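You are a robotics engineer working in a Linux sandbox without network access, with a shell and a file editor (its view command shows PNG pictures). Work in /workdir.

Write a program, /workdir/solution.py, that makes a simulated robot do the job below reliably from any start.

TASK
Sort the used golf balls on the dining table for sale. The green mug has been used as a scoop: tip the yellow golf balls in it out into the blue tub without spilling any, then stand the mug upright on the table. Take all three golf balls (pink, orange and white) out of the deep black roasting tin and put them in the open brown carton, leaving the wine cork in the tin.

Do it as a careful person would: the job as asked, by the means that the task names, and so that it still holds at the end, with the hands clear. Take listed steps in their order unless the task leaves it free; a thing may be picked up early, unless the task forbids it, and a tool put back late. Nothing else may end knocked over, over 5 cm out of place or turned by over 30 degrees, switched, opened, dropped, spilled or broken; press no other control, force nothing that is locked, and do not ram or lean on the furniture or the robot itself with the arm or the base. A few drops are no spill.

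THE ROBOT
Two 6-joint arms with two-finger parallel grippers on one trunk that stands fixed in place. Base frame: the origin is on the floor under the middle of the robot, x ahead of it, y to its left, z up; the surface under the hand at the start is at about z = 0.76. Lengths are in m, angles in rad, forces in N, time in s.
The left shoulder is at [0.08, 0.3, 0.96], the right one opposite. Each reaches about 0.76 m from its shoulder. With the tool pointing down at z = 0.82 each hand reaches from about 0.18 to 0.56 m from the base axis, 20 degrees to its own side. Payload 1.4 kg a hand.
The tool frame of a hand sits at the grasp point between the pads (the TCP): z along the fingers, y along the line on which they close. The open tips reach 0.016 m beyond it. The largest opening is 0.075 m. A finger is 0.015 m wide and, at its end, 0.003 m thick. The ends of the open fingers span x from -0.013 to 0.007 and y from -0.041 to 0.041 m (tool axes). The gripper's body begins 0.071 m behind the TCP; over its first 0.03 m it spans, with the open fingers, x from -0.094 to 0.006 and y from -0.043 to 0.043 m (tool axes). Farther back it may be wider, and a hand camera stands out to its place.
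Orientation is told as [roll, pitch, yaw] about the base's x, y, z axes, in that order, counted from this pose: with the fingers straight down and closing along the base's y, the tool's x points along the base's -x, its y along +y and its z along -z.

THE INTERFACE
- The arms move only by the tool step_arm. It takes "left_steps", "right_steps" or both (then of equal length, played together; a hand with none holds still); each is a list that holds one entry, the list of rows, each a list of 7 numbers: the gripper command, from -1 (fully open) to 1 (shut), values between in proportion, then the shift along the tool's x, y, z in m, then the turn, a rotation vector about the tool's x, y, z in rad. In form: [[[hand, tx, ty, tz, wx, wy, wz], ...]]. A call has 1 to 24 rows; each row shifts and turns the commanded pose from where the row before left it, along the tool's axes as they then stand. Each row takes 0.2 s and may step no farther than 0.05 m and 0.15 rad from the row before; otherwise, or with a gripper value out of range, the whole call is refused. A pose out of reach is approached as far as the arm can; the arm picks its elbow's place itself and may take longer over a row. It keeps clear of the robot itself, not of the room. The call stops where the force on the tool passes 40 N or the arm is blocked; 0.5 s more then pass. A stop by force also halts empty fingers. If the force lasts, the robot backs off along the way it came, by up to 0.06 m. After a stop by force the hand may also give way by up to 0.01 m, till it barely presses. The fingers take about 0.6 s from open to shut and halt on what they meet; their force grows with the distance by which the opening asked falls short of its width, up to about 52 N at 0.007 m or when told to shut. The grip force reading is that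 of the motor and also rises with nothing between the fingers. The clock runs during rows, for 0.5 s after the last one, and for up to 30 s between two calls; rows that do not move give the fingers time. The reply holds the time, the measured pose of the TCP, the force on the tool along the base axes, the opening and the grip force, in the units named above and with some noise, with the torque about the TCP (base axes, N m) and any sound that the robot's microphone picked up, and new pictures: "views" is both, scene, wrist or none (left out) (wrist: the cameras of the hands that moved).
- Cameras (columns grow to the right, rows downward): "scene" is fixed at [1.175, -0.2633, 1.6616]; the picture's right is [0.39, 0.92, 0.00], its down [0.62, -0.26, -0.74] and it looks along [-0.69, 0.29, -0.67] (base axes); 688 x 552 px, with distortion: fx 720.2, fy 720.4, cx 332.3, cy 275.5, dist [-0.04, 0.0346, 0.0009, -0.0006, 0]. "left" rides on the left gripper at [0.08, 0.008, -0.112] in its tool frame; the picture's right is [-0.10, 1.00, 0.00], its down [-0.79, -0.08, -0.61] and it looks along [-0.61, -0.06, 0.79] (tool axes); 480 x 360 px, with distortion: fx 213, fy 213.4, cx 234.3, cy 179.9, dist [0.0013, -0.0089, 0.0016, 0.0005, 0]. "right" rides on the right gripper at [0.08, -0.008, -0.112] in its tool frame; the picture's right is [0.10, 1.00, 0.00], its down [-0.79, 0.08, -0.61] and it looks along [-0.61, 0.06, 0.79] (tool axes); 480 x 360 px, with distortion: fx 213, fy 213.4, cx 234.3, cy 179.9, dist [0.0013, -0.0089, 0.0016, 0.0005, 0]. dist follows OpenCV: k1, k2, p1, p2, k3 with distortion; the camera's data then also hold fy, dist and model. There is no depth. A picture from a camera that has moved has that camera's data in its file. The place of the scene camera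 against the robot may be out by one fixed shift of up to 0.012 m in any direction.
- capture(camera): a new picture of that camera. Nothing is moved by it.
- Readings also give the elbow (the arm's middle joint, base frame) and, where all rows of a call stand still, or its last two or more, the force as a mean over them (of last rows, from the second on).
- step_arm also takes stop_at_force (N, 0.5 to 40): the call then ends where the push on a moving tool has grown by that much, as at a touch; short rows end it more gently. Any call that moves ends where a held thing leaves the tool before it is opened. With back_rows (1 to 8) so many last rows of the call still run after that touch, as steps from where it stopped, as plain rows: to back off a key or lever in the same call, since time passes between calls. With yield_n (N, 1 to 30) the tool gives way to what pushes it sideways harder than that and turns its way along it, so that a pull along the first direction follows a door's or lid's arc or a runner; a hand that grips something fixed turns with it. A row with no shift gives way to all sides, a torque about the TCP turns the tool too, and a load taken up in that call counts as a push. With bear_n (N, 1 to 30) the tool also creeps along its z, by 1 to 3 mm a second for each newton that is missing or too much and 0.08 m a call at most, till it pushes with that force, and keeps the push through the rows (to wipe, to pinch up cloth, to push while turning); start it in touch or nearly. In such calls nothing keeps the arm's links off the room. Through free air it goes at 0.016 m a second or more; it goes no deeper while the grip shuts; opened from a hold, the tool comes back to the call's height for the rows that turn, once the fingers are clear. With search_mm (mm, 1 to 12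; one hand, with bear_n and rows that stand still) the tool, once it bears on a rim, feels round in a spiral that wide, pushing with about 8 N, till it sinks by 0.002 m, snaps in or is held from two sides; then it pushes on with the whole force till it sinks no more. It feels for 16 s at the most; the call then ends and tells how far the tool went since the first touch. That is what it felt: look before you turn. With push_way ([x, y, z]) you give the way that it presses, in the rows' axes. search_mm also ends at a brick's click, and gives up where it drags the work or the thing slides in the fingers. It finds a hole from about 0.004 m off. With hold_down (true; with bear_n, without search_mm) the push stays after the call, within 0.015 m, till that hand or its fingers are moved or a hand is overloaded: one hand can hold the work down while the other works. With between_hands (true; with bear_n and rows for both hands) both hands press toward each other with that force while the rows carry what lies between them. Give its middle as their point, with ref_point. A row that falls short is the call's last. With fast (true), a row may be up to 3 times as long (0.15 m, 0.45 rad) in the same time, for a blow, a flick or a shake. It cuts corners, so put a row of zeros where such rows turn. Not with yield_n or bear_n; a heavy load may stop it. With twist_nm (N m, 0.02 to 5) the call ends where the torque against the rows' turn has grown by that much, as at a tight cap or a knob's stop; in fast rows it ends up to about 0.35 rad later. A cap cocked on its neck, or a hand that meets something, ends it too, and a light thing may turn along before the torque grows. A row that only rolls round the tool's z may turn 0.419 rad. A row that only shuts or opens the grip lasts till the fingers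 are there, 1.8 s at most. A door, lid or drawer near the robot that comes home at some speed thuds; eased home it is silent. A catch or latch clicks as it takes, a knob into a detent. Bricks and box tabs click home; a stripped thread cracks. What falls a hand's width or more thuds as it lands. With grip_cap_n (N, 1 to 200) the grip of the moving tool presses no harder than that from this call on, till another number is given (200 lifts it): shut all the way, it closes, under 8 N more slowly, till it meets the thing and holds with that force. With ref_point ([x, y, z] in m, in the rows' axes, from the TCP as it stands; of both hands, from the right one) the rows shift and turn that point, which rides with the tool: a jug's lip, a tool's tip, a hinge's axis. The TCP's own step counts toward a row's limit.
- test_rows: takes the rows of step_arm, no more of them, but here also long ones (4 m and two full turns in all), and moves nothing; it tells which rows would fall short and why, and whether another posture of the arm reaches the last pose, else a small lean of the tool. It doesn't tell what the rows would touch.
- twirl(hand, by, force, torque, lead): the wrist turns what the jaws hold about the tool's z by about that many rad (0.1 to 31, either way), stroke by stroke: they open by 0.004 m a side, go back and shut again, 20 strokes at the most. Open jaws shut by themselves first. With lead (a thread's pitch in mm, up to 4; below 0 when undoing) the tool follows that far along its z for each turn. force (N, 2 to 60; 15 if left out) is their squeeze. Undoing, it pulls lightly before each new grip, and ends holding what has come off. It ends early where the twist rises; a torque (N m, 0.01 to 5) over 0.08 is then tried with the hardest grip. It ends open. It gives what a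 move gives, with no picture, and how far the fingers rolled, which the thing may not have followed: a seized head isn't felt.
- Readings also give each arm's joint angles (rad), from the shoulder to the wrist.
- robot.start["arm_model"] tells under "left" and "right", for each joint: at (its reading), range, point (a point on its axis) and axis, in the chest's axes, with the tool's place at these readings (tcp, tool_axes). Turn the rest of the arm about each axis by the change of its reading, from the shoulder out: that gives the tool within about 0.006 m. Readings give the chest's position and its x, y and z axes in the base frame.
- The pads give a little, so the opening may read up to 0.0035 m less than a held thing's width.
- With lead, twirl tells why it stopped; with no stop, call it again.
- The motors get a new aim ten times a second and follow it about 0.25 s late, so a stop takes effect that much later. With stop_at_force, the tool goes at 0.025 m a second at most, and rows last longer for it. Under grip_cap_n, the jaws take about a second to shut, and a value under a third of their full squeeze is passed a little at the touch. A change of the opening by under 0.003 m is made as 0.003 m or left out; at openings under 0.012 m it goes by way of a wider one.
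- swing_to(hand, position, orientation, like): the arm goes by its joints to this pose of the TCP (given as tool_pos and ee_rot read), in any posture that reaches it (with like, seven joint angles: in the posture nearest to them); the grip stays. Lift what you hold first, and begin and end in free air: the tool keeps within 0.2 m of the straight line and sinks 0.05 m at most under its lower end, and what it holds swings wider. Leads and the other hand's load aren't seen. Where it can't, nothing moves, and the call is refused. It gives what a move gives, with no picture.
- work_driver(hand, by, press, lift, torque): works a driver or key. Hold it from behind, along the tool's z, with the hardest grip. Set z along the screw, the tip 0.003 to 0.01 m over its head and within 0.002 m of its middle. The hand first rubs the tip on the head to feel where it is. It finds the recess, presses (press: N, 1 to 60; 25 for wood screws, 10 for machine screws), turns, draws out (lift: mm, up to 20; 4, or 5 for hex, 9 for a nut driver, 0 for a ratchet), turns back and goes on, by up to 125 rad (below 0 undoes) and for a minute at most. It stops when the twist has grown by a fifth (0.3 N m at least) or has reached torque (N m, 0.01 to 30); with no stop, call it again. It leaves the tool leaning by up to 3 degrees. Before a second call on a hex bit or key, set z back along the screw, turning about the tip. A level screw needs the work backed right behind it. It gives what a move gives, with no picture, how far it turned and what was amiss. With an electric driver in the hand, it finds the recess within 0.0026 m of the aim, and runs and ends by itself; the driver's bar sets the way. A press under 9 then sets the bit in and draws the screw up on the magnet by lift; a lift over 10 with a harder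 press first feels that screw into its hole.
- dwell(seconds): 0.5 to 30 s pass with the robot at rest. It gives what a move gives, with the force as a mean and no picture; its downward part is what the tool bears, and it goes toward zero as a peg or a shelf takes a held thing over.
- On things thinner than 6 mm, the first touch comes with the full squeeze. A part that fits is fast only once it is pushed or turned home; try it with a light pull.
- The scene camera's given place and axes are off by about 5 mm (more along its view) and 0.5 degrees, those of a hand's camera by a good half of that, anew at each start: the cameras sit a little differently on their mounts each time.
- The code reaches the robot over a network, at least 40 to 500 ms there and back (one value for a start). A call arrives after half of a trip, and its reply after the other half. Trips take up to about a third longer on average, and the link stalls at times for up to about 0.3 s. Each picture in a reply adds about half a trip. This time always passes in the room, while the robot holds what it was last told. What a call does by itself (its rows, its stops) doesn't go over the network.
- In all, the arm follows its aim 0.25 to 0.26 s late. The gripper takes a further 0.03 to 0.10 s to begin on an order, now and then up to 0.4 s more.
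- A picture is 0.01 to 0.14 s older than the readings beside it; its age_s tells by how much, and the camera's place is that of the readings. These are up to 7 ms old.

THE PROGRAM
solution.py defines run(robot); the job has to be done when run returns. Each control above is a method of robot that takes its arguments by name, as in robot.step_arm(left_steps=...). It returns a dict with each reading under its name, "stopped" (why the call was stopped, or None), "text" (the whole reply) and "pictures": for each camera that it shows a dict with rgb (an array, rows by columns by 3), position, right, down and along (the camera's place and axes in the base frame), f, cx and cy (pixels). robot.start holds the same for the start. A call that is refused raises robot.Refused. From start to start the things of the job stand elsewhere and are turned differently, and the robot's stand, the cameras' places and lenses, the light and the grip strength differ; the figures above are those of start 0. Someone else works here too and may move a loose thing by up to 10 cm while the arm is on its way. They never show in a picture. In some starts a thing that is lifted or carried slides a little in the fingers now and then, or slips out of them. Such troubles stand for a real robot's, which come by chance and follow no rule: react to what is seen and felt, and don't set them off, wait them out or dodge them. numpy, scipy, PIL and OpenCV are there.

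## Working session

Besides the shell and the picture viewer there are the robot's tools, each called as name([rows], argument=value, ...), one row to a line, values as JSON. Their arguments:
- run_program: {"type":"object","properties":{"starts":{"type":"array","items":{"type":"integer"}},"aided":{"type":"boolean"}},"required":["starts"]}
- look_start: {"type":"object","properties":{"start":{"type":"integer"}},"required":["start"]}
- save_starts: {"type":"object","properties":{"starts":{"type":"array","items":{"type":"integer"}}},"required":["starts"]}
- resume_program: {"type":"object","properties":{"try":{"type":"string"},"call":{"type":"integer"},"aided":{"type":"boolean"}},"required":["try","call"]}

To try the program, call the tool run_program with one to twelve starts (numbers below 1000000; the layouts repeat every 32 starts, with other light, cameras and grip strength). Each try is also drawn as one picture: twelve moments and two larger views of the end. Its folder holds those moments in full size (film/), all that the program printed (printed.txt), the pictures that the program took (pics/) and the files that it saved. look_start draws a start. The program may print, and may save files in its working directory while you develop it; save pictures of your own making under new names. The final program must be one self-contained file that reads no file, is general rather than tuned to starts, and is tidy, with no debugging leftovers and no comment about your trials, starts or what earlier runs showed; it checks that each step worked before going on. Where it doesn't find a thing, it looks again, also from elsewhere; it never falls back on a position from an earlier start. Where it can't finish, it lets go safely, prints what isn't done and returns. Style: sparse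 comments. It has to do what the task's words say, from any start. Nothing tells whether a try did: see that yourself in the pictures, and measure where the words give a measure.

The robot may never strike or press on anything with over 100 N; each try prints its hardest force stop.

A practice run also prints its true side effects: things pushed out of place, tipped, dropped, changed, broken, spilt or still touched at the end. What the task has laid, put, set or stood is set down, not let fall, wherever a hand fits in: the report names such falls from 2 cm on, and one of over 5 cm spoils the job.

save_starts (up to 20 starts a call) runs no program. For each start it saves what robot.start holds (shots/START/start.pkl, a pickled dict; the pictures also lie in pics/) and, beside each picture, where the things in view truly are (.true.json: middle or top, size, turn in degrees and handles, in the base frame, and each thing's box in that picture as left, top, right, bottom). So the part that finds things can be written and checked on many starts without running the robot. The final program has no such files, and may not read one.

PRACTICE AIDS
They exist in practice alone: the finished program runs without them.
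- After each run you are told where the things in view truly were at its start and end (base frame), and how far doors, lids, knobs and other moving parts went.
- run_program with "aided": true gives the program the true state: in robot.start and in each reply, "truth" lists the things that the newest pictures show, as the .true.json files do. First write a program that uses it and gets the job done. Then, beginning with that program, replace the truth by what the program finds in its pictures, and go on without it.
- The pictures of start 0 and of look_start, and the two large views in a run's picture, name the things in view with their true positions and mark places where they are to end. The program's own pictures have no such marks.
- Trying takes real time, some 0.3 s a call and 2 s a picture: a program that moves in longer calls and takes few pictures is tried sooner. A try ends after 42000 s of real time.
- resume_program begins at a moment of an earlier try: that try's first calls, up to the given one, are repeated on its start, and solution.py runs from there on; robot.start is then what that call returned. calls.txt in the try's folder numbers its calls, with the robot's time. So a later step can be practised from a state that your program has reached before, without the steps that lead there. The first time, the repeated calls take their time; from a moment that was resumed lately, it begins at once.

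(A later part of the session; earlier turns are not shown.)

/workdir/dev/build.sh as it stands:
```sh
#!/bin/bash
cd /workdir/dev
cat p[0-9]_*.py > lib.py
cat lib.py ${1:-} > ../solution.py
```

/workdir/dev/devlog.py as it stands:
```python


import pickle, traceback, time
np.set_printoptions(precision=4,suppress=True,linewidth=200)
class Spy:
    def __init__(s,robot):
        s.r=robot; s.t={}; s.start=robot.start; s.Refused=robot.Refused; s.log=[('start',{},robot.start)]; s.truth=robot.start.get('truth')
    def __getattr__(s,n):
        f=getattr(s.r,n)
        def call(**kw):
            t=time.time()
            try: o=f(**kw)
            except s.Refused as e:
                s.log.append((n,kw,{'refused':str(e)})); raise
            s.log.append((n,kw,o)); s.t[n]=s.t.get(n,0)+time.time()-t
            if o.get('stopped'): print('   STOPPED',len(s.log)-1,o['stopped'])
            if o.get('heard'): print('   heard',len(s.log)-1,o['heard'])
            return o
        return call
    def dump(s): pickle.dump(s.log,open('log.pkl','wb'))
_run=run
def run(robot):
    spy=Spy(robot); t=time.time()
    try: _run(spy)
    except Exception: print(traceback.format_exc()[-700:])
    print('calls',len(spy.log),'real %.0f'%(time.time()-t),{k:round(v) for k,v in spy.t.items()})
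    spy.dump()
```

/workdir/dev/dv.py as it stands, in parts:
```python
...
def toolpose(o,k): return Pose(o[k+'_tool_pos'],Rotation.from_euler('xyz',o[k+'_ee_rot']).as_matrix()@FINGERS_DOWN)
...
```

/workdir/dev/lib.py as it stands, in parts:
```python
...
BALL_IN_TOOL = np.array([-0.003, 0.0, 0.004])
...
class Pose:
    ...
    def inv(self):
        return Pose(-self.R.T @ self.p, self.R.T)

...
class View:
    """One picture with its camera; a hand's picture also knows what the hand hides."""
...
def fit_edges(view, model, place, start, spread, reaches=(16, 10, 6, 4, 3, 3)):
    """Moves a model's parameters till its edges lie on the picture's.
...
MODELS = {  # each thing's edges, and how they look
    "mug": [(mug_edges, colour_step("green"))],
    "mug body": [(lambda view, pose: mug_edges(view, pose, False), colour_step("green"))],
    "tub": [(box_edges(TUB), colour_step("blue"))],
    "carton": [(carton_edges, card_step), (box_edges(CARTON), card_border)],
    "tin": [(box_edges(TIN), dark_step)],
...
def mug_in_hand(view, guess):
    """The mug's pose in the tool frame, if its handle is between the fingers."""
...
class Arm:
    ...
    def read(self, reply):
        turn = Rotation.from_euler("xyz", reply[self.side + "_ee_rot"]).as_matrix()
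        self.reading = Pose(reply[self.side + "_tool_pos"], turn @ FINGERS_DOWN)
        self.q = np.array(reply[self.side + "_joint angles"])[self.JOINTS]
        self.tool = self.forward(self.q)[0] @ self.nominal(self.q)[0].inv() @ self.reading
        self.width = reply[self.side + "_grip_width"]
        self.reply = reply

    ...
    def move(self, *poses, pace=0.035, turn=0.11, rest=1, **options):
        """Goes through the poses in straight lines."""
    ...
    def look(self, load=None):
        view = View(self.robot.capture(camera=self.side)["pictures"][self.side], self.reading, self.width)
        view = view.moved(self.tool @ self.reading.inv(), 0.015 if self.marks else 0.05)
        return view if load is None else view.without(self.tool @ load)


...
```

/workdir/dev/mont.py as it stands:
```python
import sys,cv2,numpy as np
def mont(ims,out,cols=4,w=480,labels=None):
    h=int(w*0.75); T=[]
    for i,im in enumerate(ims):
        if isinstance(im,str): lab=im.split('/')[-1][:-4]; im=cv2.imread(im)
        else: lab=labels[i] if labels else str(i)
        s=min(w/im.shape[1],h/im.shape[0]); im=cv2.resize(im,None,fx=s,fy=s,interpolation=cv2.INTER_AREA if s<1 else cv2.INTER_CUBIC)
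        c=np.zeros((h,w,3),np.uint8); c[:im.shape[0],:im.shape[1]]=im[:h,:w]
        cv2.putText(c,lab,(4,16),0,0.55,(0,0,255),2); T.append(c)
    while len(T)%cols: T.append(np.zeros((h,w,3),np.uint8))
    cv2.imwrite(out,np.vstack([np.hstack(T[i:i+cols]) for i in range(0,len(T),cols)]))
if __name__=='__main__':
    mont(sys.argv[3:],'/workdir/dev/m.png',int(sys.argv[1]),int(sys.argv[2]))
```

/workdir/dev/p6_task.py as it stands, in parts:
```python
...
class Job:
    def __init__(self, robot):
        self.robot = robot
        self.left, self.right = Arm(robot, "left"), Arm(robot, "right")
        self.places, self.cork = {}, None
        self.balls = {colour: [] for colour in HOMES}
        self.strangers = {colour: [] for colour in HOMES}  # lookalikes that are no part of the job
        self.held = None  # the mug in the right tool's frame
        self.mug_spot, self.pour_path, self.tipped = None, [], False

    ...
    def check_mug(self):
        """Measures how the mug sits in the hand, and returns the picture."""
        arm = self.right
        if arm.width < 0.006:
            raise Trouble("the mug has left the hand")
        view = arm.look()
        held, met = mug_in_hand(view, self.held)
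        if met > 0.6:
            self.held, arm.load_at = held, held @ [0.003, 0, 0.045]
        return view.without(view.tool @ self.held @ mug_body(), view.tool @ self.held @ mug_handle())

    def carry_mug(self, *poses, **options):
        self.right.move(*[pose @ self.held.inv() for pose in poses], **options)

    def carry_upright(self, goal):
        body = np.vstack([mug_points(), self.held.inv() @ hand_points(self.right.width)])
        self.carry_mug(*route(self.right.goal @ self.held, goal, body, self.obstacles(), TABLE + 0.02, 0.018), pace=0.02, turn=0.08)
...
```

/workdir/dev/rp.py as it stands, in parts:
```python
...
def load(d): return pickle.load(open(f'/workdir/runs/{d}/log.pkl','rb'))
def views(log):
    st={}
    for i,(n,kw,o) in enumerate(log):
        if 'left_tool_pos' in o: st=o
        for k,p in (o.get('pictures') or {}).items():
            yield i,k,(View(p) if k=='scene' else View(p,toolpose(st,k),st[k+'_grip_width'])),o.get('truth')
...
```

run_program(starts=[8,12,21,26,29,31], aided=true)

```text
start 8: the program ran to its end; ended at 183 s after 114 calls; force stops 0; side effects: none; picture: runs/010_start8/film.png
truly, at the start (base frame, m): mug middle [0.559, -0.201, 0.807], turned -178.0 degrees; clean-ball tub middle [0.586, 0.047, 0.782], turned 97.0 degrees; muddy golf ball middle [0.579, -0.188, 0.788], turned -75.0 degrees; golf ball middle [0.574, -0.213, 0.822], turned 22.0 degrees; dining table top [0.524, 0.048, 0.76], turned -88.0 degrees; muddy golf ball middle [0.448, 0.246, 0.785], turned -88.0 degrees; sale carton middle [0.452, -0.034, 0.782], turned -88.0 degrees; muddy golf ball middle [0.588, 0.251, 0.785], turned -88.0 degrees; muddy golf ball middle [0.518, 0.248, 0.785], turned -88.0 degrees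; roasting tin middle [0.515, 0.248, 0.797], turned -88.0 degrees; wine cork middle [0.63, 0.187, 0.786], turned -88.0 degrees; monoxide detector test button middle [0.685, 0.34, 0.797], slid to -0.0 (shut 0.0, open 0.003); monoxide detector middle [0.716, 0.37, 0.777], turned -88.0 degrees; battery tester middle [0.714, 0.223, 0.777], turned -88.0 degrees; monoxide detector battery flap middle [0.743, 0.371, 0.798], turned to -0.0 degrees (shut 0.0, open 120.0); battery tester contact slider middle [0.733, 0.19, 0.801], slid to 0.0 (shut 0.0, open 0.01)
truly, at the end (base frame, m): mug middle [0.562, -0.2, 0.807], turned -176.0 degrees; clean-ball tub middle [0.585, 0.051, 0.782], turned 96.0 degrees; muddy golf ball middle [0.6, 0.029, 0.785], turned 63.0 degrees; golf ball middle [0.553, 0.023, 0.785], turned -19.0 degrees; dining table top [0.524, 0.048, 0.76], turned -88.0 degrees; muddy golf ball middle [0.473, -0.063, 0.785], turned -103.0 degrees; sale carton middle [0.452, -0.034, 0.782], turned -88.0 degrees; muddy golf ball middle [0.432, -0.021, 0.785], turned -80.0 degrees; muddy golf ball middle [0.472, -0.006, 0.785], turned -90.0 degrees; roasting tin middle [0.515, 0.248, 0.797], turned -88.0 degrees; monoxide detector test button middle [0.685, 0.34, 0.797], slid to -0.0 (shut 0.0, open 0.003); wine cork middle [0.63, 0.187, 0.786], turned -88.0 degrees
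truly, parts that move: monoxide detector test button slides from 0 (shut) to 3 (open) mm: -0 at the start, -0 to -0 on the way, -0 at the end; monoxide detector battery flap turns from 0 (shut) to 120 (open) degrees: -0 at the start, -0 to -0 on the way, -0 at the end; battery tester contact slider slides from 0 (shut) to 10 (open) mm: 0 at the start, 0 to 0 on the way, 0 at the end; vacuum sealer start button slides from 0 (shut) to 3 (open) mm: -0 at the start, -0 to -0 on the way, -0 at the end; vacuum sealer stop button slides from 0 (shut) to 3 (open) mm: -0 at the start, -0 to -0 on the way, -0 at the end; label printer balls button slides from 0 (shut) to 3 (open) mm: -0 at the start, -0 to -0 on the way, -0 at the end; label printer wine button slides from 0 (shut) to 3 (open) mm: -0 at the start, -0 to -0 on the way, -0 at the end; label printer power switch turns from -9 (shut) to 9 (open) degrees: -9 at the start, -9 to -9 on the way, -9 at the end
Done.
calls 115 real 664 {'step_arm': 593, 'capture': 54}

start 12: the program ran to its end; ended at 186 s after 123 calls; force stops 0; side effects: none; picture: runs/010_start12/film.png
truly, at the start (base frame, m): mug middle [0.53, -0.277, 0.807], turned 173.0 degrees; clean-ball tub middle [0.573, -0.111, 0.782], turned -97.0 degrees; muddy golf ball middle [0.553, -0.267, 0.788], turned -83.0 degrees; golf ball middle [0.544, -0.291, 0.822], turned 14.0 degrees; dining table top [0.532, -0.025, 0.76], turned -97.0 degrees; muddy golf ball middle [0.485, 0.181, 0.785], turned -97.0 degrees; sale carton middle [0.441, -0.091, 0.782], turned -99.0 degrees; muddy golf ball middle [0.624, 0.165, 0.785], turned -97.0 degrees; muddy golf ball middle [0.555, 0.173, 0.785], turned -97.0 degrees; roasting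 tin middle [0.552, 0.174, 0.797], turned -97.0 degrees; wine cork middle [0.657, 0.096, 0.786], turned -97.0 degrees; food pouch middle [0.715, -0.358, 0.767]; monoxide detector test button middle [0.734, 0.239, 0.797], slid to -0.0 (shut 0.0, open 0.003); monoxide detector middle [0.769, 0.264, 0.777], turned -97.0 degrees; muddy golf ball middle [0.766, 0.407, 0.784], turned -11.0 degrees; label printer balls button middle [0.787, -0.227, 0.812], slid to -0.0 (shut 0.0, open 0.003)
truly, at the end (base frame, m): mug middle [0.528, -0.276, 0.807], turned 173.0 degrees; clean-ball tub middle [0.573, -0.106, 0.782], turned -96.0 degrees; muddy golf ball middle [0.607, -0.151, 0.785], turned 97.0 degrees; golf ball middle [0.529, -0.142, 0.785], turned -92.0 degrees; dining table top [0.532, -0.025, 0.76], turned -97.0 degrees; muddy golf ball middle [0.455, -0.127, 0.785], turned -111.0 degrees; sale carton middle [0.441, -0.091, 0.782], turned -99.0 degrees; muddy golf ball middle [0.425, -0.08, 0.785], turned -92.0 degrees; muddy golf ball middle [0.466, -0.068, 0.785], turned -94.0 degrees; roasting tin middle [0.552, 0.174, 0.797], turned -97.0 degrees; vacuum sealer start button middle [0.645, -0.632, 0.882], slid to -0.0 (shut 0.0, open 0.003)
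truly, parts that move: monoxide detector test button slides from 0 (shut) to 3 (open) mm: -0 at the start, -0 to -0 on the way, -0 at the end; label printer balls button slides from 0 (shut) to 3 (open) mm: -0 at the start, -0 to -0 on the way, -0 at the end; label printer wine button slides from 0 (shut) to 3 (open) mm: -0 at the start, -0 to -0 on the way, -0 at the end; vacuum sealer start button slides from 0 (shut) to 3 (open) mm: -0 at the start, -0 to -0 on the way, -0 at the end; label printer power switch turns from -9 (shut) to 9 (open) degrees: -9 at the start, -9 to -9 on the way, -9 at the end; label printer freezer button slides from 0 (shut) to 3 (open) mm: -0 at the start, -0 to -0 on the way, -0 at the end; battery tester contact slider slides from 0 (shut) to 10 (open) mm: 0 at the start, 0 to 0 on the way, 0 at the end; monoxide detector battery flap turns from 0 (shut) to 120 (open) degrees: -0 at the start, -0 to -0 on the way, -0 at the end
Done.
calls 124 real 649 {'step_arm': 577, 'capture': 55}

start 21: the program ran to its end; ended at 178 s after 118 calls; force stops 0; side effects: none; picture: runs/010_start21/film.png
truly, at the start (base frame, m): mug middle [0.55, -0.274, 0.807], turned 176.0 degrees; clean-ball tub middle [0.593, -0.145, 0.782], turned -179.0 degrees; muddy golf ball middle [0.572, -0.263, 0.788], turned -81.0 degrees; golf ball middle [0.564, -0.288, 0.822], turned 17.0 degrees; dining table top [0.541, -0.022, 0.76], turned -94.0 degrees; muddy golf ball middle [0.485, 0.182, 0.785], turned -94.0 degrees; sale carton middle [0.46, -0.097, 0.782], turned -94.0 degrees; muddy golf ball middle [0.625, 0.172, 0.785], turned -94.0 degrees; muddy golf ball middle [0.555, 0.177, 0.785], turned -94.0 degrees; roasting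 tin middle [0.552, 0.177, 0.797], turned -94.0 degrees; wine cork middle [0.66, 0.105, 0.786], turned -94.0 degrees; monoxide detector test button middle [0.73, 0.251, 0.797], slid to -0.0 (shut 0.0, open 0.003); food pouch middle [0.738, -0.347, 0.767]; monoxide detector middle [0.765, 0.278, 0.777], turned -94.0 degrees; muddy golf ball middle [0.755, 0.42, 0.784], turned -9.0 degrees; battery tester middle [0.747, 0.133, 0.777], turned -94.0 degrees
truly, at the end (base frame, m): mug middle [0.549, -0.275, 0.807], turned 176.0 degrees; clean-ball tub middle [0.593, -0.141, 0.782], turned -179.0 degrees; muddy golf ball middle [0.592, -0.154, 0.785], turned -38.0 degrees; golf ball middle [0.625, -0.126, 0.785], turned -132.0 degrees; dining table top [0.541, -0.022, 0.76], turned -94.0 degrees; muddy golf ball middle [0.479, -0.069, 0.785], turned -97.0 degrees; sale carton middle [0.46, -0.097, 0.782], turned -94.0 degrees; muddy golf ball middle [0.439, -0.105, 0.785], turned -79.0 degrees; muddy golf ball middle [0.481, -0.122, 0.785], turned -104.0 degrees; roasting tin middle [0.552, 0.177, 0.797], turned -94.0 degrees
truly, parts that move: monoxide detector test button slides from 0 (shut) to 3 (open) mm: -0 at the start, -0 to -0 on the way, -0 at the end; label printer balls button slides from 0 (shut) to 3 (open) mm: -0 at the start, -0 to -0 on the way, -0 at the end; vacuum sealer start button slides from 0 (shut) to 3 (open) mm: -0 at the start, -0 to -0 on the way, -0 at the end; label printer wine button slides from 0 (shut) to 3 (open) mm: -0 at the start, -0 to -0 on the way, -0 at the end; label printer freezer button slides from 0 (shut) to 3 (open) mm: -0 at the start, -0 to -0 on the way, -0 at the end; label printer power switch turns from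 -9 (shut) to 9 (open) degrees: -9 at the start, -9 to -9 on the way, -9 at the end; battery tester contact slider slides from 0 (shut) to 10 (open) mm: 0 at the start, 0 to 0 on the way, 0 at the end; monoxide detector battery flap turns from 0 (shut) to 120 (open) degrees: -0 at the start, -0 to -0 on the way, -0 at the end
Done.
calls 119 real 640 {'step_arm': 576, 'capture': 49}

start 26: the program ran to its end; ended at 182 s after 116 calls; force stops 0; side effects: none; picture: runs/010_start26/film.png
truly, at the start (base frame, m): mug middle [0.502, -0.352, 0.807], turned 173.0 degrees; clean-ball tub middle [0.564, -0.097, 0.782], turned 84.0 degrees; muddy golf ball middle [0.524, -0.342, 0.788], turned -84.0 degrees; golf ball middle [0.515, -0.367, 0.822], turned 14.0 degrees; dining table top [0.504, -0.1, 0.76], turned -97.0 degrees; muddy golf ball middle [0.459, 0.107, 0.785], turned -97.0 degrees; sale carton middle [0.415, -0.184, 0.782], turned 75.0 degrees; muddy golf ball middle [0.598, 0.09, 0.785], turned -97.0 degrees; muddy golf ball middle [0.528, 0.098, 0.785], turned -97.0 degrees; roasting tin middle [0.525, 0.099, 0.797], turned -97.0 degrees; monoxide detector test button middle [0.707, 0.163, 0.797], slid to -0.0 (shut 0.0, open 0.003); muddy golf ball middle [0.74, 0.331, 0.784], turned -12.0 degrees; vacuum sealer stop button middle [0.608, -0.767, 0.882], slid to -0.0 (shut 0.0, open 0.003); monoxide detector middle [0.743, 0.188, 0.777], turned -97.0 degrees; wine cork middle [0.63, 0.021, 0.786], turned -97.0 degrees; monoxide detector battery flap middle [0.77, 0.185, 0.798], turned to -0.0 degrees (shut 0.0, open 120.0)
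truly, at the end (base frame, m): mug middle [0.5, -0.35, 0.807], turned 171.0 degrees; clean-ball tub middle [0.564, -0.093, 0.782], turned 84.0 degrees; muddy golf ball middle [0.573, -0.093, 0.785], turned 63.0 degrees; golf ball middle [0.529, -0.05, 0.785], turned -126.0 degrees; dining table top [0.504, -0.1, 0.76], turned -97.0 degrees; muddy golf ball middle [0.429, -0.207, 0.785], turned -120.0 degrees; sale carton middle [0.416, -0.182, 0.782], turned 75.0 degrees; muddy golf ball middle [0.397, -0.171, 0.785], turned -92.0 degrees; muddy golf ball middle [0.44, -0.159, 0.785], turned -145.0 degrees; roasting tin middle [0.525, 0.099, 0.797], turned -97.0 degrees; food pouch middle [0.686, -0.434, 0.767]
truly, parts that move: monoxide detector test button slides from 0 (shut) to 3 (open) mm: -0 at the start, -0 to -0 on the way, -0 at the end; vacuum sealer stop button slides from 0 (shut) to 3 (open) mm: -0 at the start, -0 to -0 on the way, -0 at the end; monoxide detector battery flap turns from 0 (shut) to 120 (open) degrees: -0 at the start, -0 to -0 on the way, -0 at the end; label printer balls button slides from 0 (shut) to 3 (open) mm: -0 at the start, -0 to -0 on the way, -0 at the end; label printer wine button slides from 0 (shut) to 3 (open) mm: -0 at the start, -0 to -0 on the way, -0 at the end; label printer power switch turns from -9 (shut) to 9 (open) degrees: -9 at the start, -9 to -9 on the way, -9 at the end; label printer freezer button slides from 0 (shut) to 3 (open) mm: -0 at the start, -0 to -0 on the way, -0 at the end; battery tester contact slider slides from 0 (shut) to 10 (open) mm: 0 at the start, 0 to 0 on the way, 0 at the end
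Done.
calls 117 real 648 {'step_arm': 580, 'capture': 51}

start 29: the program ran to its end; ended at 197 s after 113 calls; force stops 0; side effects: none; picture: runs/010_start29/film.png
truly, at the start (base frame, m): mug middle [0.54, -0.172, 0.807], turned -174.0 degrees; clean-ball tub middle [0.553, 0.035, 0.782], turned -80.0 degrees; muddy golf ball middle [0.56, -0.158, 0.788], turned -71.0 degrees; golf ball middle [0.556, -0.184, 0.822], turned 26.0 degrees; dining table top [0.488, 0.074, 0.76], turned -84.0 degrees; muddy golf ball middle [0.399, 0.266, 0.785], turned -84.0 degrees; sale carton middle [0.422, -0.013, 0.782], turned -84.0 degrees; muddy golf ball middle [0.538, 0.28, 0.785], turned -84.0 degrees; muddy golf ball middle [0.468, 0.273, 0.785], turned -84.0 degrees; roasting tin middle [0.465, 0.272, 0.797], turned -84.0 degrees; wine cork middle [0.584, 0.219, 0.786], turned -84.0 degrees; monoxide detector test button middle [0.629, 0.375, 0.797], slid to -0.0 (shut 0.0, open 0.003); monoxide detector middle [0.658, 0.407, 0.777], turned -84.0 degrees; battery tester middle [0.665, 0.261, 0.777], turned -84.0 degrees; battery tester contact slider middle [0.687, 0.229, 0.801], slid to 0.0 (shut 0.0, open 0.01); monoxide detector battery flap middle [0.685, 0.41, 0.798], turned to -0.0 degrees (shut 0.0, open 120.0)
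truly, at the end (base frame, m): mug middle [0.547, -0.163, 0.807], turned 173.0 degrees; clean-ball tub middle [0.553, 0.038, 0.782], turned -80.0 degrees; muddy golf ball middle [0.575, 0.005, 0.785], turned -51.0 degrees; golf ball middle [0.52, -0.008, 0.785], turned -97.0 degrees; dining table top [0.488, 0.074, 0.76], turned -84.0 degrees; muddy golf ball middle [0.443, -0.034, 0.785], turned -95.0 degrees; sale carton middle [0.422, -0.013, 0.782], turned -84.0 degrees; muddy golf ball middle [0.403, 0.008, 0.785], turned -77.0 degrees; muddy golf ball middle [0.444, 0.021, 0.785], turned -98.0 degrees; roasting tin middle [0.465, 0.272, 0.797], turned -84.0 degrees; monoxide detector test button middle [0.629, 0.375, 0.797], slid to -0.0 (shut 0.0, open 0.003); wine cork middle [0.584, 0.219, 0.786], turned -84.0 degrees; muddy golf ball middle [0.625, 0.546, 0.784], turned 1.0 degrees; monoxide detector middle [0.658, 0.407, 0.777], turned -84.0 degrees; monoxide detector battery flap middle [0.685, 0.41, 0.798], turned to -0.0 degrees (shut 0.0, open 120.0); battery tester middle [0.665, 0.261, 0.777], turned -84.0 degrees
truly, parts that move: monoxide detector test button slides from 0 (shut) to 3 (open) mm: -0 at the start, -0 to -0 on the way, -0 at the end; battery tester contact slider slides from 0 (shut) to 10 (open) mm: 0 at the start, 0 to 0 on the way, 0 at the end; monoxide detector battery flap turns from 0 (shut) to 120 (open) degrees: -0 at the start, -0 to -0 on the way, -0 at the end; vacuum sealer start button slides from 0 (shut) to 3 (open) mm: -0 at the start, -0 to -0 on the way, -0 at the end; label printer balls button slides from 0 (shut) to 3 (open) mm: -0 at the start, -0 to -0 on the way, -0 at the end; label printer wine button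 slides from 0 (shut) to 3 (open) mm: -0 at the start, -0 to -0 on the way, -0 at the end; label printer power switch turns from -9 (shut) to 9 (open) degrees: -9 at the start, -9 to -9 on the way, -9 at the end; label printer freezer button slides from 0 (shut) to 3 (open) mm: -0 at the start, -0 to -0 on the way, -0 at the end
Done.
calls 114 real 682 {'step_arm': 603, 'capture': 65}

start 31: the program ran to its end; ended at 195 s after 108 calls; force stops 0; side effects: none; picture: runs/010_start31/film.png
truly, at the start (base frame, m): mug middle [0.574, -0.135, 0.807], turned -174.0 degrees; clean-ball tub middle [0.582, 0.069, 0.782], turned 97.0 degrees; golf ball middle [0.59, -0.147, 0.822], turned 27.0 degrees; dining table top [0.52, 0.11, 0.76], turned -84.0 degrees; muddy golf ball middle [0.429, 0.302, 0.785], turned -84.0 degrees; sale carton middle [0.454, 0.023, 0.782], turned -84.0 degrees; muddy golf ball middle [0.568, 0.317, 0.785], turned -84.0 degrees; muddy golf ball middle [0.498, 0.309, 0.785], turned -84.0 degrees; roasting tin middle [0.495, 0.309, 0.797], turned -84.0 degrees; wine cork middle [0.614, 0.256, 0.786], turned -84.0 degrees; monoxide detector test button middle [0.658, 0.413, 0.797], slid to -0.0 (shut 0.0, open 0.003); battery tester middle [0.695, 0.299, 0.777], turned -84.0 degrees; battery tester contact slider middle [0.717, 0.267, 0.801], slid to 0.0 (shut 0.0, open 0.01); monoxide detector middle [0.687, 0.445, 0.777], turned -84.0 degrees; pound coin middle [0.697, 0.189, 0.765], turned -142.0 degrees; one penny coin middle [0.7, 0.16, 0.765], turned 98.0 degrees
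truly, at the end (base frame, m): mug middle [0.569, -0.135, 0.807], turned -174.0 degrees; clean-ball tub middle [0.581, 0.071, 0.782], turned 97.0 degrees; muddy golf ball middle [0.592, 0.07, 0.785], turned 84.0 degrees; golf ball middle [0.536, 0.105, 0.785], turned 175.0 degrees; dining table top [0.52, 0.11, 0.76], turned -84.0 degrees; muddy golf ball middle [0.474, 0.071, 0.785], turned -65.0 degrees; sale carton middle [0.454, 0.023, 0.782], turned -84.0 degrees; muddy golf ball middle [0.437, 0.017, 0.785], turned -90.0 degrees; muddy golf ball middle [0.478, 0.002, 0.785], turned -92.0 degrees; roasting tin middle [0.495, 0.309, 0.797], turned -84.0 degrees; wine cork middle [0.614, 0.256, 0.786], turned -84.0 degrees; monoxide detector test button middle [0.658, 0.413, 0.797], slid to -0.0 (shut 0.0, open 0.003); monoxide detector middle [0.687, 0.445, 0.777], turned -84.0 degrees; muddy golf ball middle [0.652, 0.583, 0.784], turned 1.0 degrees; monoxide detector battery flap middle [0.714, 0.448, 0.798], turned to -0.0 degrees (shut 0.0, open 120.0); battery tester middle [0.695, 0.299, 0.777], turned -84.0 degrees
truly, parts that move: monoxide detector test button slides from 0 (shut) to 3 (open) mm: -0 at the start, -0 to -0 on the way, -0 at the end; battery tester contact slider slides from 0 (shut) to 10 (open) mm: 0 at the start, 0 to 0 on the way, 0 at the end; vacuum sealer start button slides from 0 (shut) to 3 (open) mm: -0 at the start, -0 to -0 on the way, -0 at the end; vacuum sealer stop button slides from 0 (shut) to 3 (open) mm: -0 at the start, -0 to -0 on the way, -0 at the end; label printer balls button slides from 0 (shut) to 3 (open) mm: -0 at the start, -0 to -0 on the way, -0 at the end; label printer wine button slides from 0 (shut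) to 3 (open) mm: -0 at the start, -0 to -0 on the way, -0 at the end; label printer power switch turns from -9 (shut) to 9 (open) degrees: -9 at the start, -9 to -9 on the way, -9 at the end; label printer freezer button slides from 0 (shut) to 3 (open) mm: -0 at the start, -0 to -0 on the way, -0 at the end
Done.
calls 109 real 677 {'step_arm': 584, 'capture': 68}
```

```bash
cd /workdir/dev && cat > tm.py <<'E'
# compact timeline: mug poses, carton/tin/cork moves, stops, sounds, widths while holding
from dv import *
for d in sys.argv[1:]:
    log=pickle.load(open(f'/workdir/runs/{d}/log.pkl','rb')); last={}; out=[]; w={'left':None,'right':None}
    for i,(n,kw,o) in enumerate(log):
        if 'refused' in o: out.append(f'{i} REFUSED'); continue
        if o.get('stopped'): out.append(f"{i} STOP {o['stopped'][:60]}")
        if o.get('heard'): out.append(f"{i} HEARD {o['heard']}")
        for s in w:
            if s+'_steps' in kw:
                shut=kw[s+'_steps'][0][-1][0]>.9; x=o[s+'_grip_width']
                if shut and (w[s] is None or abs(x-w[s])>.0006): out.append(f'{i} {s[0]}w {x*1e3:.1f}'); w[s]=x
                if not shut: w[s]=None
        if o.get('pictures') and 'truth' in o:
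            for t in o['truth']:
                if t['name'] in('mug','clean-ball tub','sale carton','roasting tin','wine cork'):
                    v=np.r_[np.array(t['centre'])*1e3,t['yaw'],t['tilt']]
                    if t['name'] in last and np.abs(v-last[t['name']]).max()>2.5: out.append(f"{i} {t['name'].split()[-1]} {' '.join(str(int(a)) for a in v)}")
                    if t['name'] not in last or np.abs(v-last[t['name']]).max()>2.5: last[t['name']]=v
    print('##',d,' | '.join(out))
E
python3 tm.py 010_start{8,12,21,26,29,31}; python3 rp.py 010_start29 | cut -c1-130 | grep -v -E "^[0-9]+ (orange|white|pink|yellow) *$"
```

```text
## 010_start8 18 rw 12.2 | 21 mug 563 -201 832 -177 1 | 25 mug 614 -67 874 -135 18 | 28 mug 608 -47 877 -142 47 | 30 mug 605 -45 873 -143 58 | 38 mug 616 -85 874 -130 1 | 38 tub 585 51 782 96 0 | 41 mug 560 -203 823 -176 3 | 48 mug 562 -200 807 -176 0 | 62 lw 41.5 | 85 lw 41.5 | 102 lw 41.5
## 010_start12 19 rw 12.2 | 22 mug 540 -277 836 173 1 | 26 mug 561 -234 869 -156 16 | 29 mug 562 -202 876 -163 47 | 31 mug 578 -208 865 -165 57 | 39 mug 568 -249 865 -154 2 | 39 tub 573 -106 782 -96 0 | 42 mug 527 -279 826 172 3 | 49 mug 528 -276 807 173 0 | 64 lw 41.3 | 84 lw 41.0 | 110 lw 41.3
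## 010_start21 16 rw 12.2 | 19 mug 556 -274 831 175 1 | 22 mug 575 -267 865 -156 16 | 24 mug 575 -241 878 -165 47 | 26 mug 576 -238 872 -168 59 | 34 mug 569 -289 878 -154 4 | 34 tub 593 -141 782 -179 0 | 37 mug 547 -275 825 176 2 | 44 mug 549 -275 807 176 0 | 58 lw 41.7 | 78 lw 41.3 | 102 lw 41.7
## 010_start26 18 rw 12.6 | 21 mug 502 -352 831 172 0 | 25 mug 574 -217 875 -145 17 | 28 mug 573 -192 876 -152 47 | 30 mug 571 -192 870 -155 58 | 38 mug 576 -234 875 -143 3 | 38 tub 564 -93 782 84 0 | 41 mug 499 -351 828 171 3 | 48 mug 500 -350 807 171 0 | 62 lw 41.4 | 82 lw 41.2 | 102 lw 41.7
## 010_start29 16 rw 12.5 | 19 mug 547 -168 833 -175 1 | 20 rw 13.7 | 23 mug 584 -102 847 -150 49 | 26 mug 576 -60 874 -144 47 | 29 mug 579 -55 869 -147 60 | 37 mug 596 -86 876 -131 8 | 37 tub 553 38 782 -80 0 | 40 mug 546 -172 834 -177 16 | 47 mug 547 -163 807 173 0 | 61 lw 41.5 | 77 lw 41.3 | 100 lw 41.5
## 010_start31 19 rw 12.5 | 22 mug 578 -133 830 -174 1 | 26 mug 620 -40 873 -133 17 | 30 mug 612 -23 873 -141 47 | 32 mug 609 -23 865 -142 57 | 40 mug 628 -61 862 -129 4 | 43 mug 572 -138 827 -174 3 | 50 mug 569 -135 807 -174 0 | 64 lw 41.4 | 80 lw 41.2 | 96 lw 41.2
## 010_start29
0 mug err [-15. -11.   0.] -0.7 met 0.89 seen 1.00 lean [ 0. -0.]
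0 tub err [-12.  -8.   2.] -0.9 met 0.89 seen 1.00 lean [-0. -0.]
0 carton err [-17. -10.   1.] -0.5 met 0.85 seen 1.00 lean [-0. -0.]
0 tin err [-16.  -4.   1.] -0.3 met 0.84 seen 0.86 lean [-0. -0.]
4 locate met 0.74 [-18. -12.   7.] [ 2.8 -2.   3.4]
4 right learn [-0.6 -2.5  2.  -2.3 -2.5 -3.3] [  1.  -1.   1. -17. -11.] res [1]
7 locate met 0.67 [-7. -1. -8.] [ 0.1 -1.1  0.4]
7 right learn [-0.3 -0.7  0.3 -2.7 -2.3 -3.3] [  4.  -0.  -1. -24. -15.] res [3, 2]
9 refit mug err [-18. -13.  -1.] -1.2 met 0.91 seen 1.00 lean [0.1 0.9]
11 fit mug err [-11.  -9.  -1.] -1.1 met 0.94 seen 1.00 lean [-0.3 -0.2]
13 fit mug err [-14. -10.   1.] -1.1 met 0.83 seen 0.58 lean [-0.1  0.4]
15 fit mug err [ -6. -10.  -2.] -1.1 met 0.87 seen 0.56 lean [-0.3  0.3]
19 in hand met 0.92 d [-8.   2.7  5.6] [-0.7 -3.6 -0.5]
23 in hand met 0.95 d [ 57.1  -8.5 -16.3] [ 1.8 35.2 -3.3]
23 refit tub err [-13.  -7.   2.] 1.7 met 0.77 seen 0.80 lean [-0.2 -0. ]
26 in hand met 0.90 d [ 3.2  6.4 -4.3] [-1.   2.9  2.5]
26 refit tub err [-10.  -8.   2.] 0.6 met 0.72 seen 0.82 lean [-0.5  0.2]
29 in hand met 0.82 d [-3.3 -0.4  3.1] [ 0.1 -5.2 -0.5]
29 refit tub err [-10.  -8.  -1.] -0.9 met 0.73 seen 0.76 lean [-1.3  1.1]
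37 in hand met 0.97 d [0.5 3.9 2.2] [-0.7  2.8  2.5]
37 refit tub err [-10.  -5.   1.] 1.1 met 1.00 seen 0.35 lean [-0.5  0.1]
37 tub err [-5.  1. -0.] 4.4 met 0.96 seen 0.39 lean [-0.7 -0.2]
40 in hand met 0.95 d [-1.3 -0.  -1.1] [-0.4 -3.2 -0. ]
47 refit mug err [-12.  -9.  -3.] -0.2 met 0.90 seen 1.00 lean [-0.1 -0. ]
47 empty True
51 locate met 0.77 [-10.  -8.   3.] [-2.4  1.1 -0.8]
51 left learn [-1.  -0.4  0.   0.2 -2.8 -1. ] [ -0.   0.  -0. -10.  -9.] res [0]
54 locate met 0.74 [-7. -9. -7.] [ 1.4 -1.8  0.2]
54 left learn [-0.3  0.4 -0.1 -0.9 -1.1 -0.7] [  1.  -0.  -0. -18. -13.] res [7, 4]
56 refit tin err [-17. -10.   0.] 0.0 met 0.98 seen 0.62 lean [-1.3 -0.3]
56 cork [array([-16.,  -4.,  -2.])]
56 orange [-21.  -6.   0.] in tool [ 53.2 -16.6 211. ]
56 white [-21.  -6.   0.] in tool [-13.1  -3.9 228.6]
56 pink [-22.  -6.  -0.] in tool [-79.1   8.8 246.4]
56 plan [0.374 0.259 0.789] yaw 8 lean 10 room 0.023
58 orange [-20. -12.   1.] in tool [ 7.6 -5.7 71.5]
60 orange [-19. -14.   1.] in tool [-6.  -2.6  4.5]
63 plan [ 0.422 -0.047  0.794] yaw 2 lean 30 room 0.005
65 refit carton err [-22. -16.   4.] 0.1 met 0.85 seen 0.66 lean [ 0.1 -0.1]
65 plan [ 0.417 -0.053  0.791] yaw 2 lean 30 room 0.003
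70 orange [-19. -16.   3.] in tool [26.7  1.2 64.4]
72 refit tin err [-19.  -8.  -1.] -0.2 met 0.98 seen 0.58 lean [-0.7 -0. ]
72 cork [array([-17.,  -4.,  -2.])]
72 white [-21.  -6.   0.] in tool [-11.5   3.2 228.4]
72 pink [-22.  -6.  -0.] in tool [-77.4  17.  246.6]
72 plan [0.443 0.266 0.789] yaw 10 lean 10 room 0.021
74 white [-20. -11.   1.] in tool [ 8.3 -6.1 73. ]
76 white [-19. -15.   1.] in tool [-4.6 -4.6  4.9]
79 plan [ 0.412 -0.002  0.798] yaw 5 lean 20 room 0.004
82 refit carton err [-19. -14.   4.] 0.2 met 0.92 seen 0.80 lean [-0.3 -0.9]
82 orange [-17. -14.   2.] in tool [ 14.9 -46.6  70.8]
82 plan [ 0.415 -0.001  0.798] yaw 5 lean 20 room 0.004
87 white [-18. -14.   3.] in tool [14.3  1.4 67.2]
87 orange [-17. -15.   2.] in tool [ 16.8 -52.3  66.3]
89 refit tin err [-18.  -7.  -1.] -0.1 met 0.97 seen 0.57 lean [-0.6 -0. ]
89 cork [array([-17.,  -3.,  -2.])]
89 pink [-22.  -5.  -0.] in tool [-81.4  15.3 242.9]
89 plan [0.512 0.275 0.787] yaw -3 lean 30 room 0.021
94 pink [-21. -12.  -0.] in tool [31.8 -6.7 65.3]
99 pink [-20. -13.  -1.] in tool [-5.7 -0.9  4.8]
102 plan [ 0.378 -0.011  0.792] yaw 3 lean 20 room 0.007
105 refit carton err [-20. -15.   4.] 0.4 met 0.84 seen 0.73 lean [-0.2 -1.1]
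105 plan [ 0.377 -0.011  0.792] yaw 3 lean 20 room 0.007
110 pink [-17. -15.   3.] in tool [16.2  2.8 67.2]
110 orange [-16. -16.   2.] in tool [-20.3 -42.4  80.9]
112 refit carton err [-21.  -7.  -4.] -0.0 met 0.78 seen 0.95 lean [1.4 3.2]
112 orange [-14. -10.   1.] in tool [-14.1   6.7 143.2]
112 white [-14.  -9.   1.] in tool [ 22.4  47.8 133.4]
112 pink [-15.  -9.   2.] in tool [ 42.9   9.8 127.5]
Done.
```

```bash
cd /workdir/dev && python3 - <<'E'
s=open('p6_task.py').read()
s=s.replace('''        view = arm.look()
        held, met = mug_in_hand(view, self.held)
''','''        view, self.held_width = arm.look(), arm.width
        held, met = mug_in_hand(view, self.held)
''')
s=s.replace('''        self.right.move(*[pose @ self.held.inv() for pose in poses], **options)
''','''        self.right.move(*[pose @ self.held.inv() for pose in poses], **options)
        if abs(self.right.width - self.held_width) > 0.0006:
            self.check_mug()
''')
s=s.replace("        self.held = None  # the mug in the right tool's frame\n","        self.held, self.held_width = None, 0.0  # the mug in the right tool's frame, and the opening with it\n")
open('p6_task.py','w').write(s)
E
./build.sh devlog.py; python3 -c "import lib"; cat > t18.py <<'E'
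from dv import *
from rp import load,views
for d in sys.argv[1:]:
    out=[]
    for i,k,v,T in views(load(d)):
        if k=='left':
            o=[x for x in load.__globals__['L'][:i] if 'left_grip_width' in x[2]][-1][2] if 0 else None
    log=load(d); st=None
    for i,(n,kw,o) in enumerate(log):
        if 'left_tool_pos' in o: st=o
        if n=='capture' and kw['camera']=='left' and .034<st['left_grip_width']<.045:
            v=View(o['pictures']['left'],toolpose(st,'left')); v.hidden[:]=0
            p,met,seen=fit_edges(v,MODELS['ball'],lambda x:Pose(x,np.eye(3)),v.tool@BALL_IN_TOOL,[.01]*3,(12,8,5,3,3)); out.append(f'{i} {((v.tool.inv()@p)*1e3).round(1)} {met:.2f}')
    print(d,' | '.join(out))
E
python3 t18.py 010_start{8,12,21,26,29,31} 009_start15
```

```text
010_start8 69 [-8.5 -1.3  6.6] 0.94 | 90 [-6.2 -0.8  5.1] 0.89 | 106 [-4.9 -0.9  6.5] 0.89
010_start12 68 [-6.  -0.6  5.5] 0.97 | 91 [-5.2 -0.2  4.1] 0.97 | 115 [-5.3 -0.6  5.8] 0.99
010_start21 63 [-3.4  3.2  3.4] 0.98 | 85 [-3.2  2.8  3.9] 0.93 | 109 [-0.6  3.4  2.5] 0.96
010_start26 66 [-8.1  4.1  3.9] 0.99 | 89 [-2.   4.1  6.3] 0.93 | 108 [ 7.3  3.6 -8.4] 0.56
010_start29 65 [-8.1  1.8  4.7] 0.92 | 82 [-7.2  1.9  3. ] 0.90 | 105 [-6.5  2.   5.9] 0.86
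010_start31 68 [-7.   0.6  6.7] 0.99 | 84 [-7.   0.5  6.9] 0.95 | 100 [-6.1  0.5  5.2] 0.96
009_start15 63 [-6.7  1.4  6.8] 0.90 | 81 [-5.4  1.2  5.4] 0.94 | 109 [-0.7  0.8 10.2] 0.90 | 114 [-1.7  1.2 11. ] 0.96 | 116 [-1.4  1.5 11.1] 0.96 | 120 [-1.3  1.7 10.2] 0.85
```

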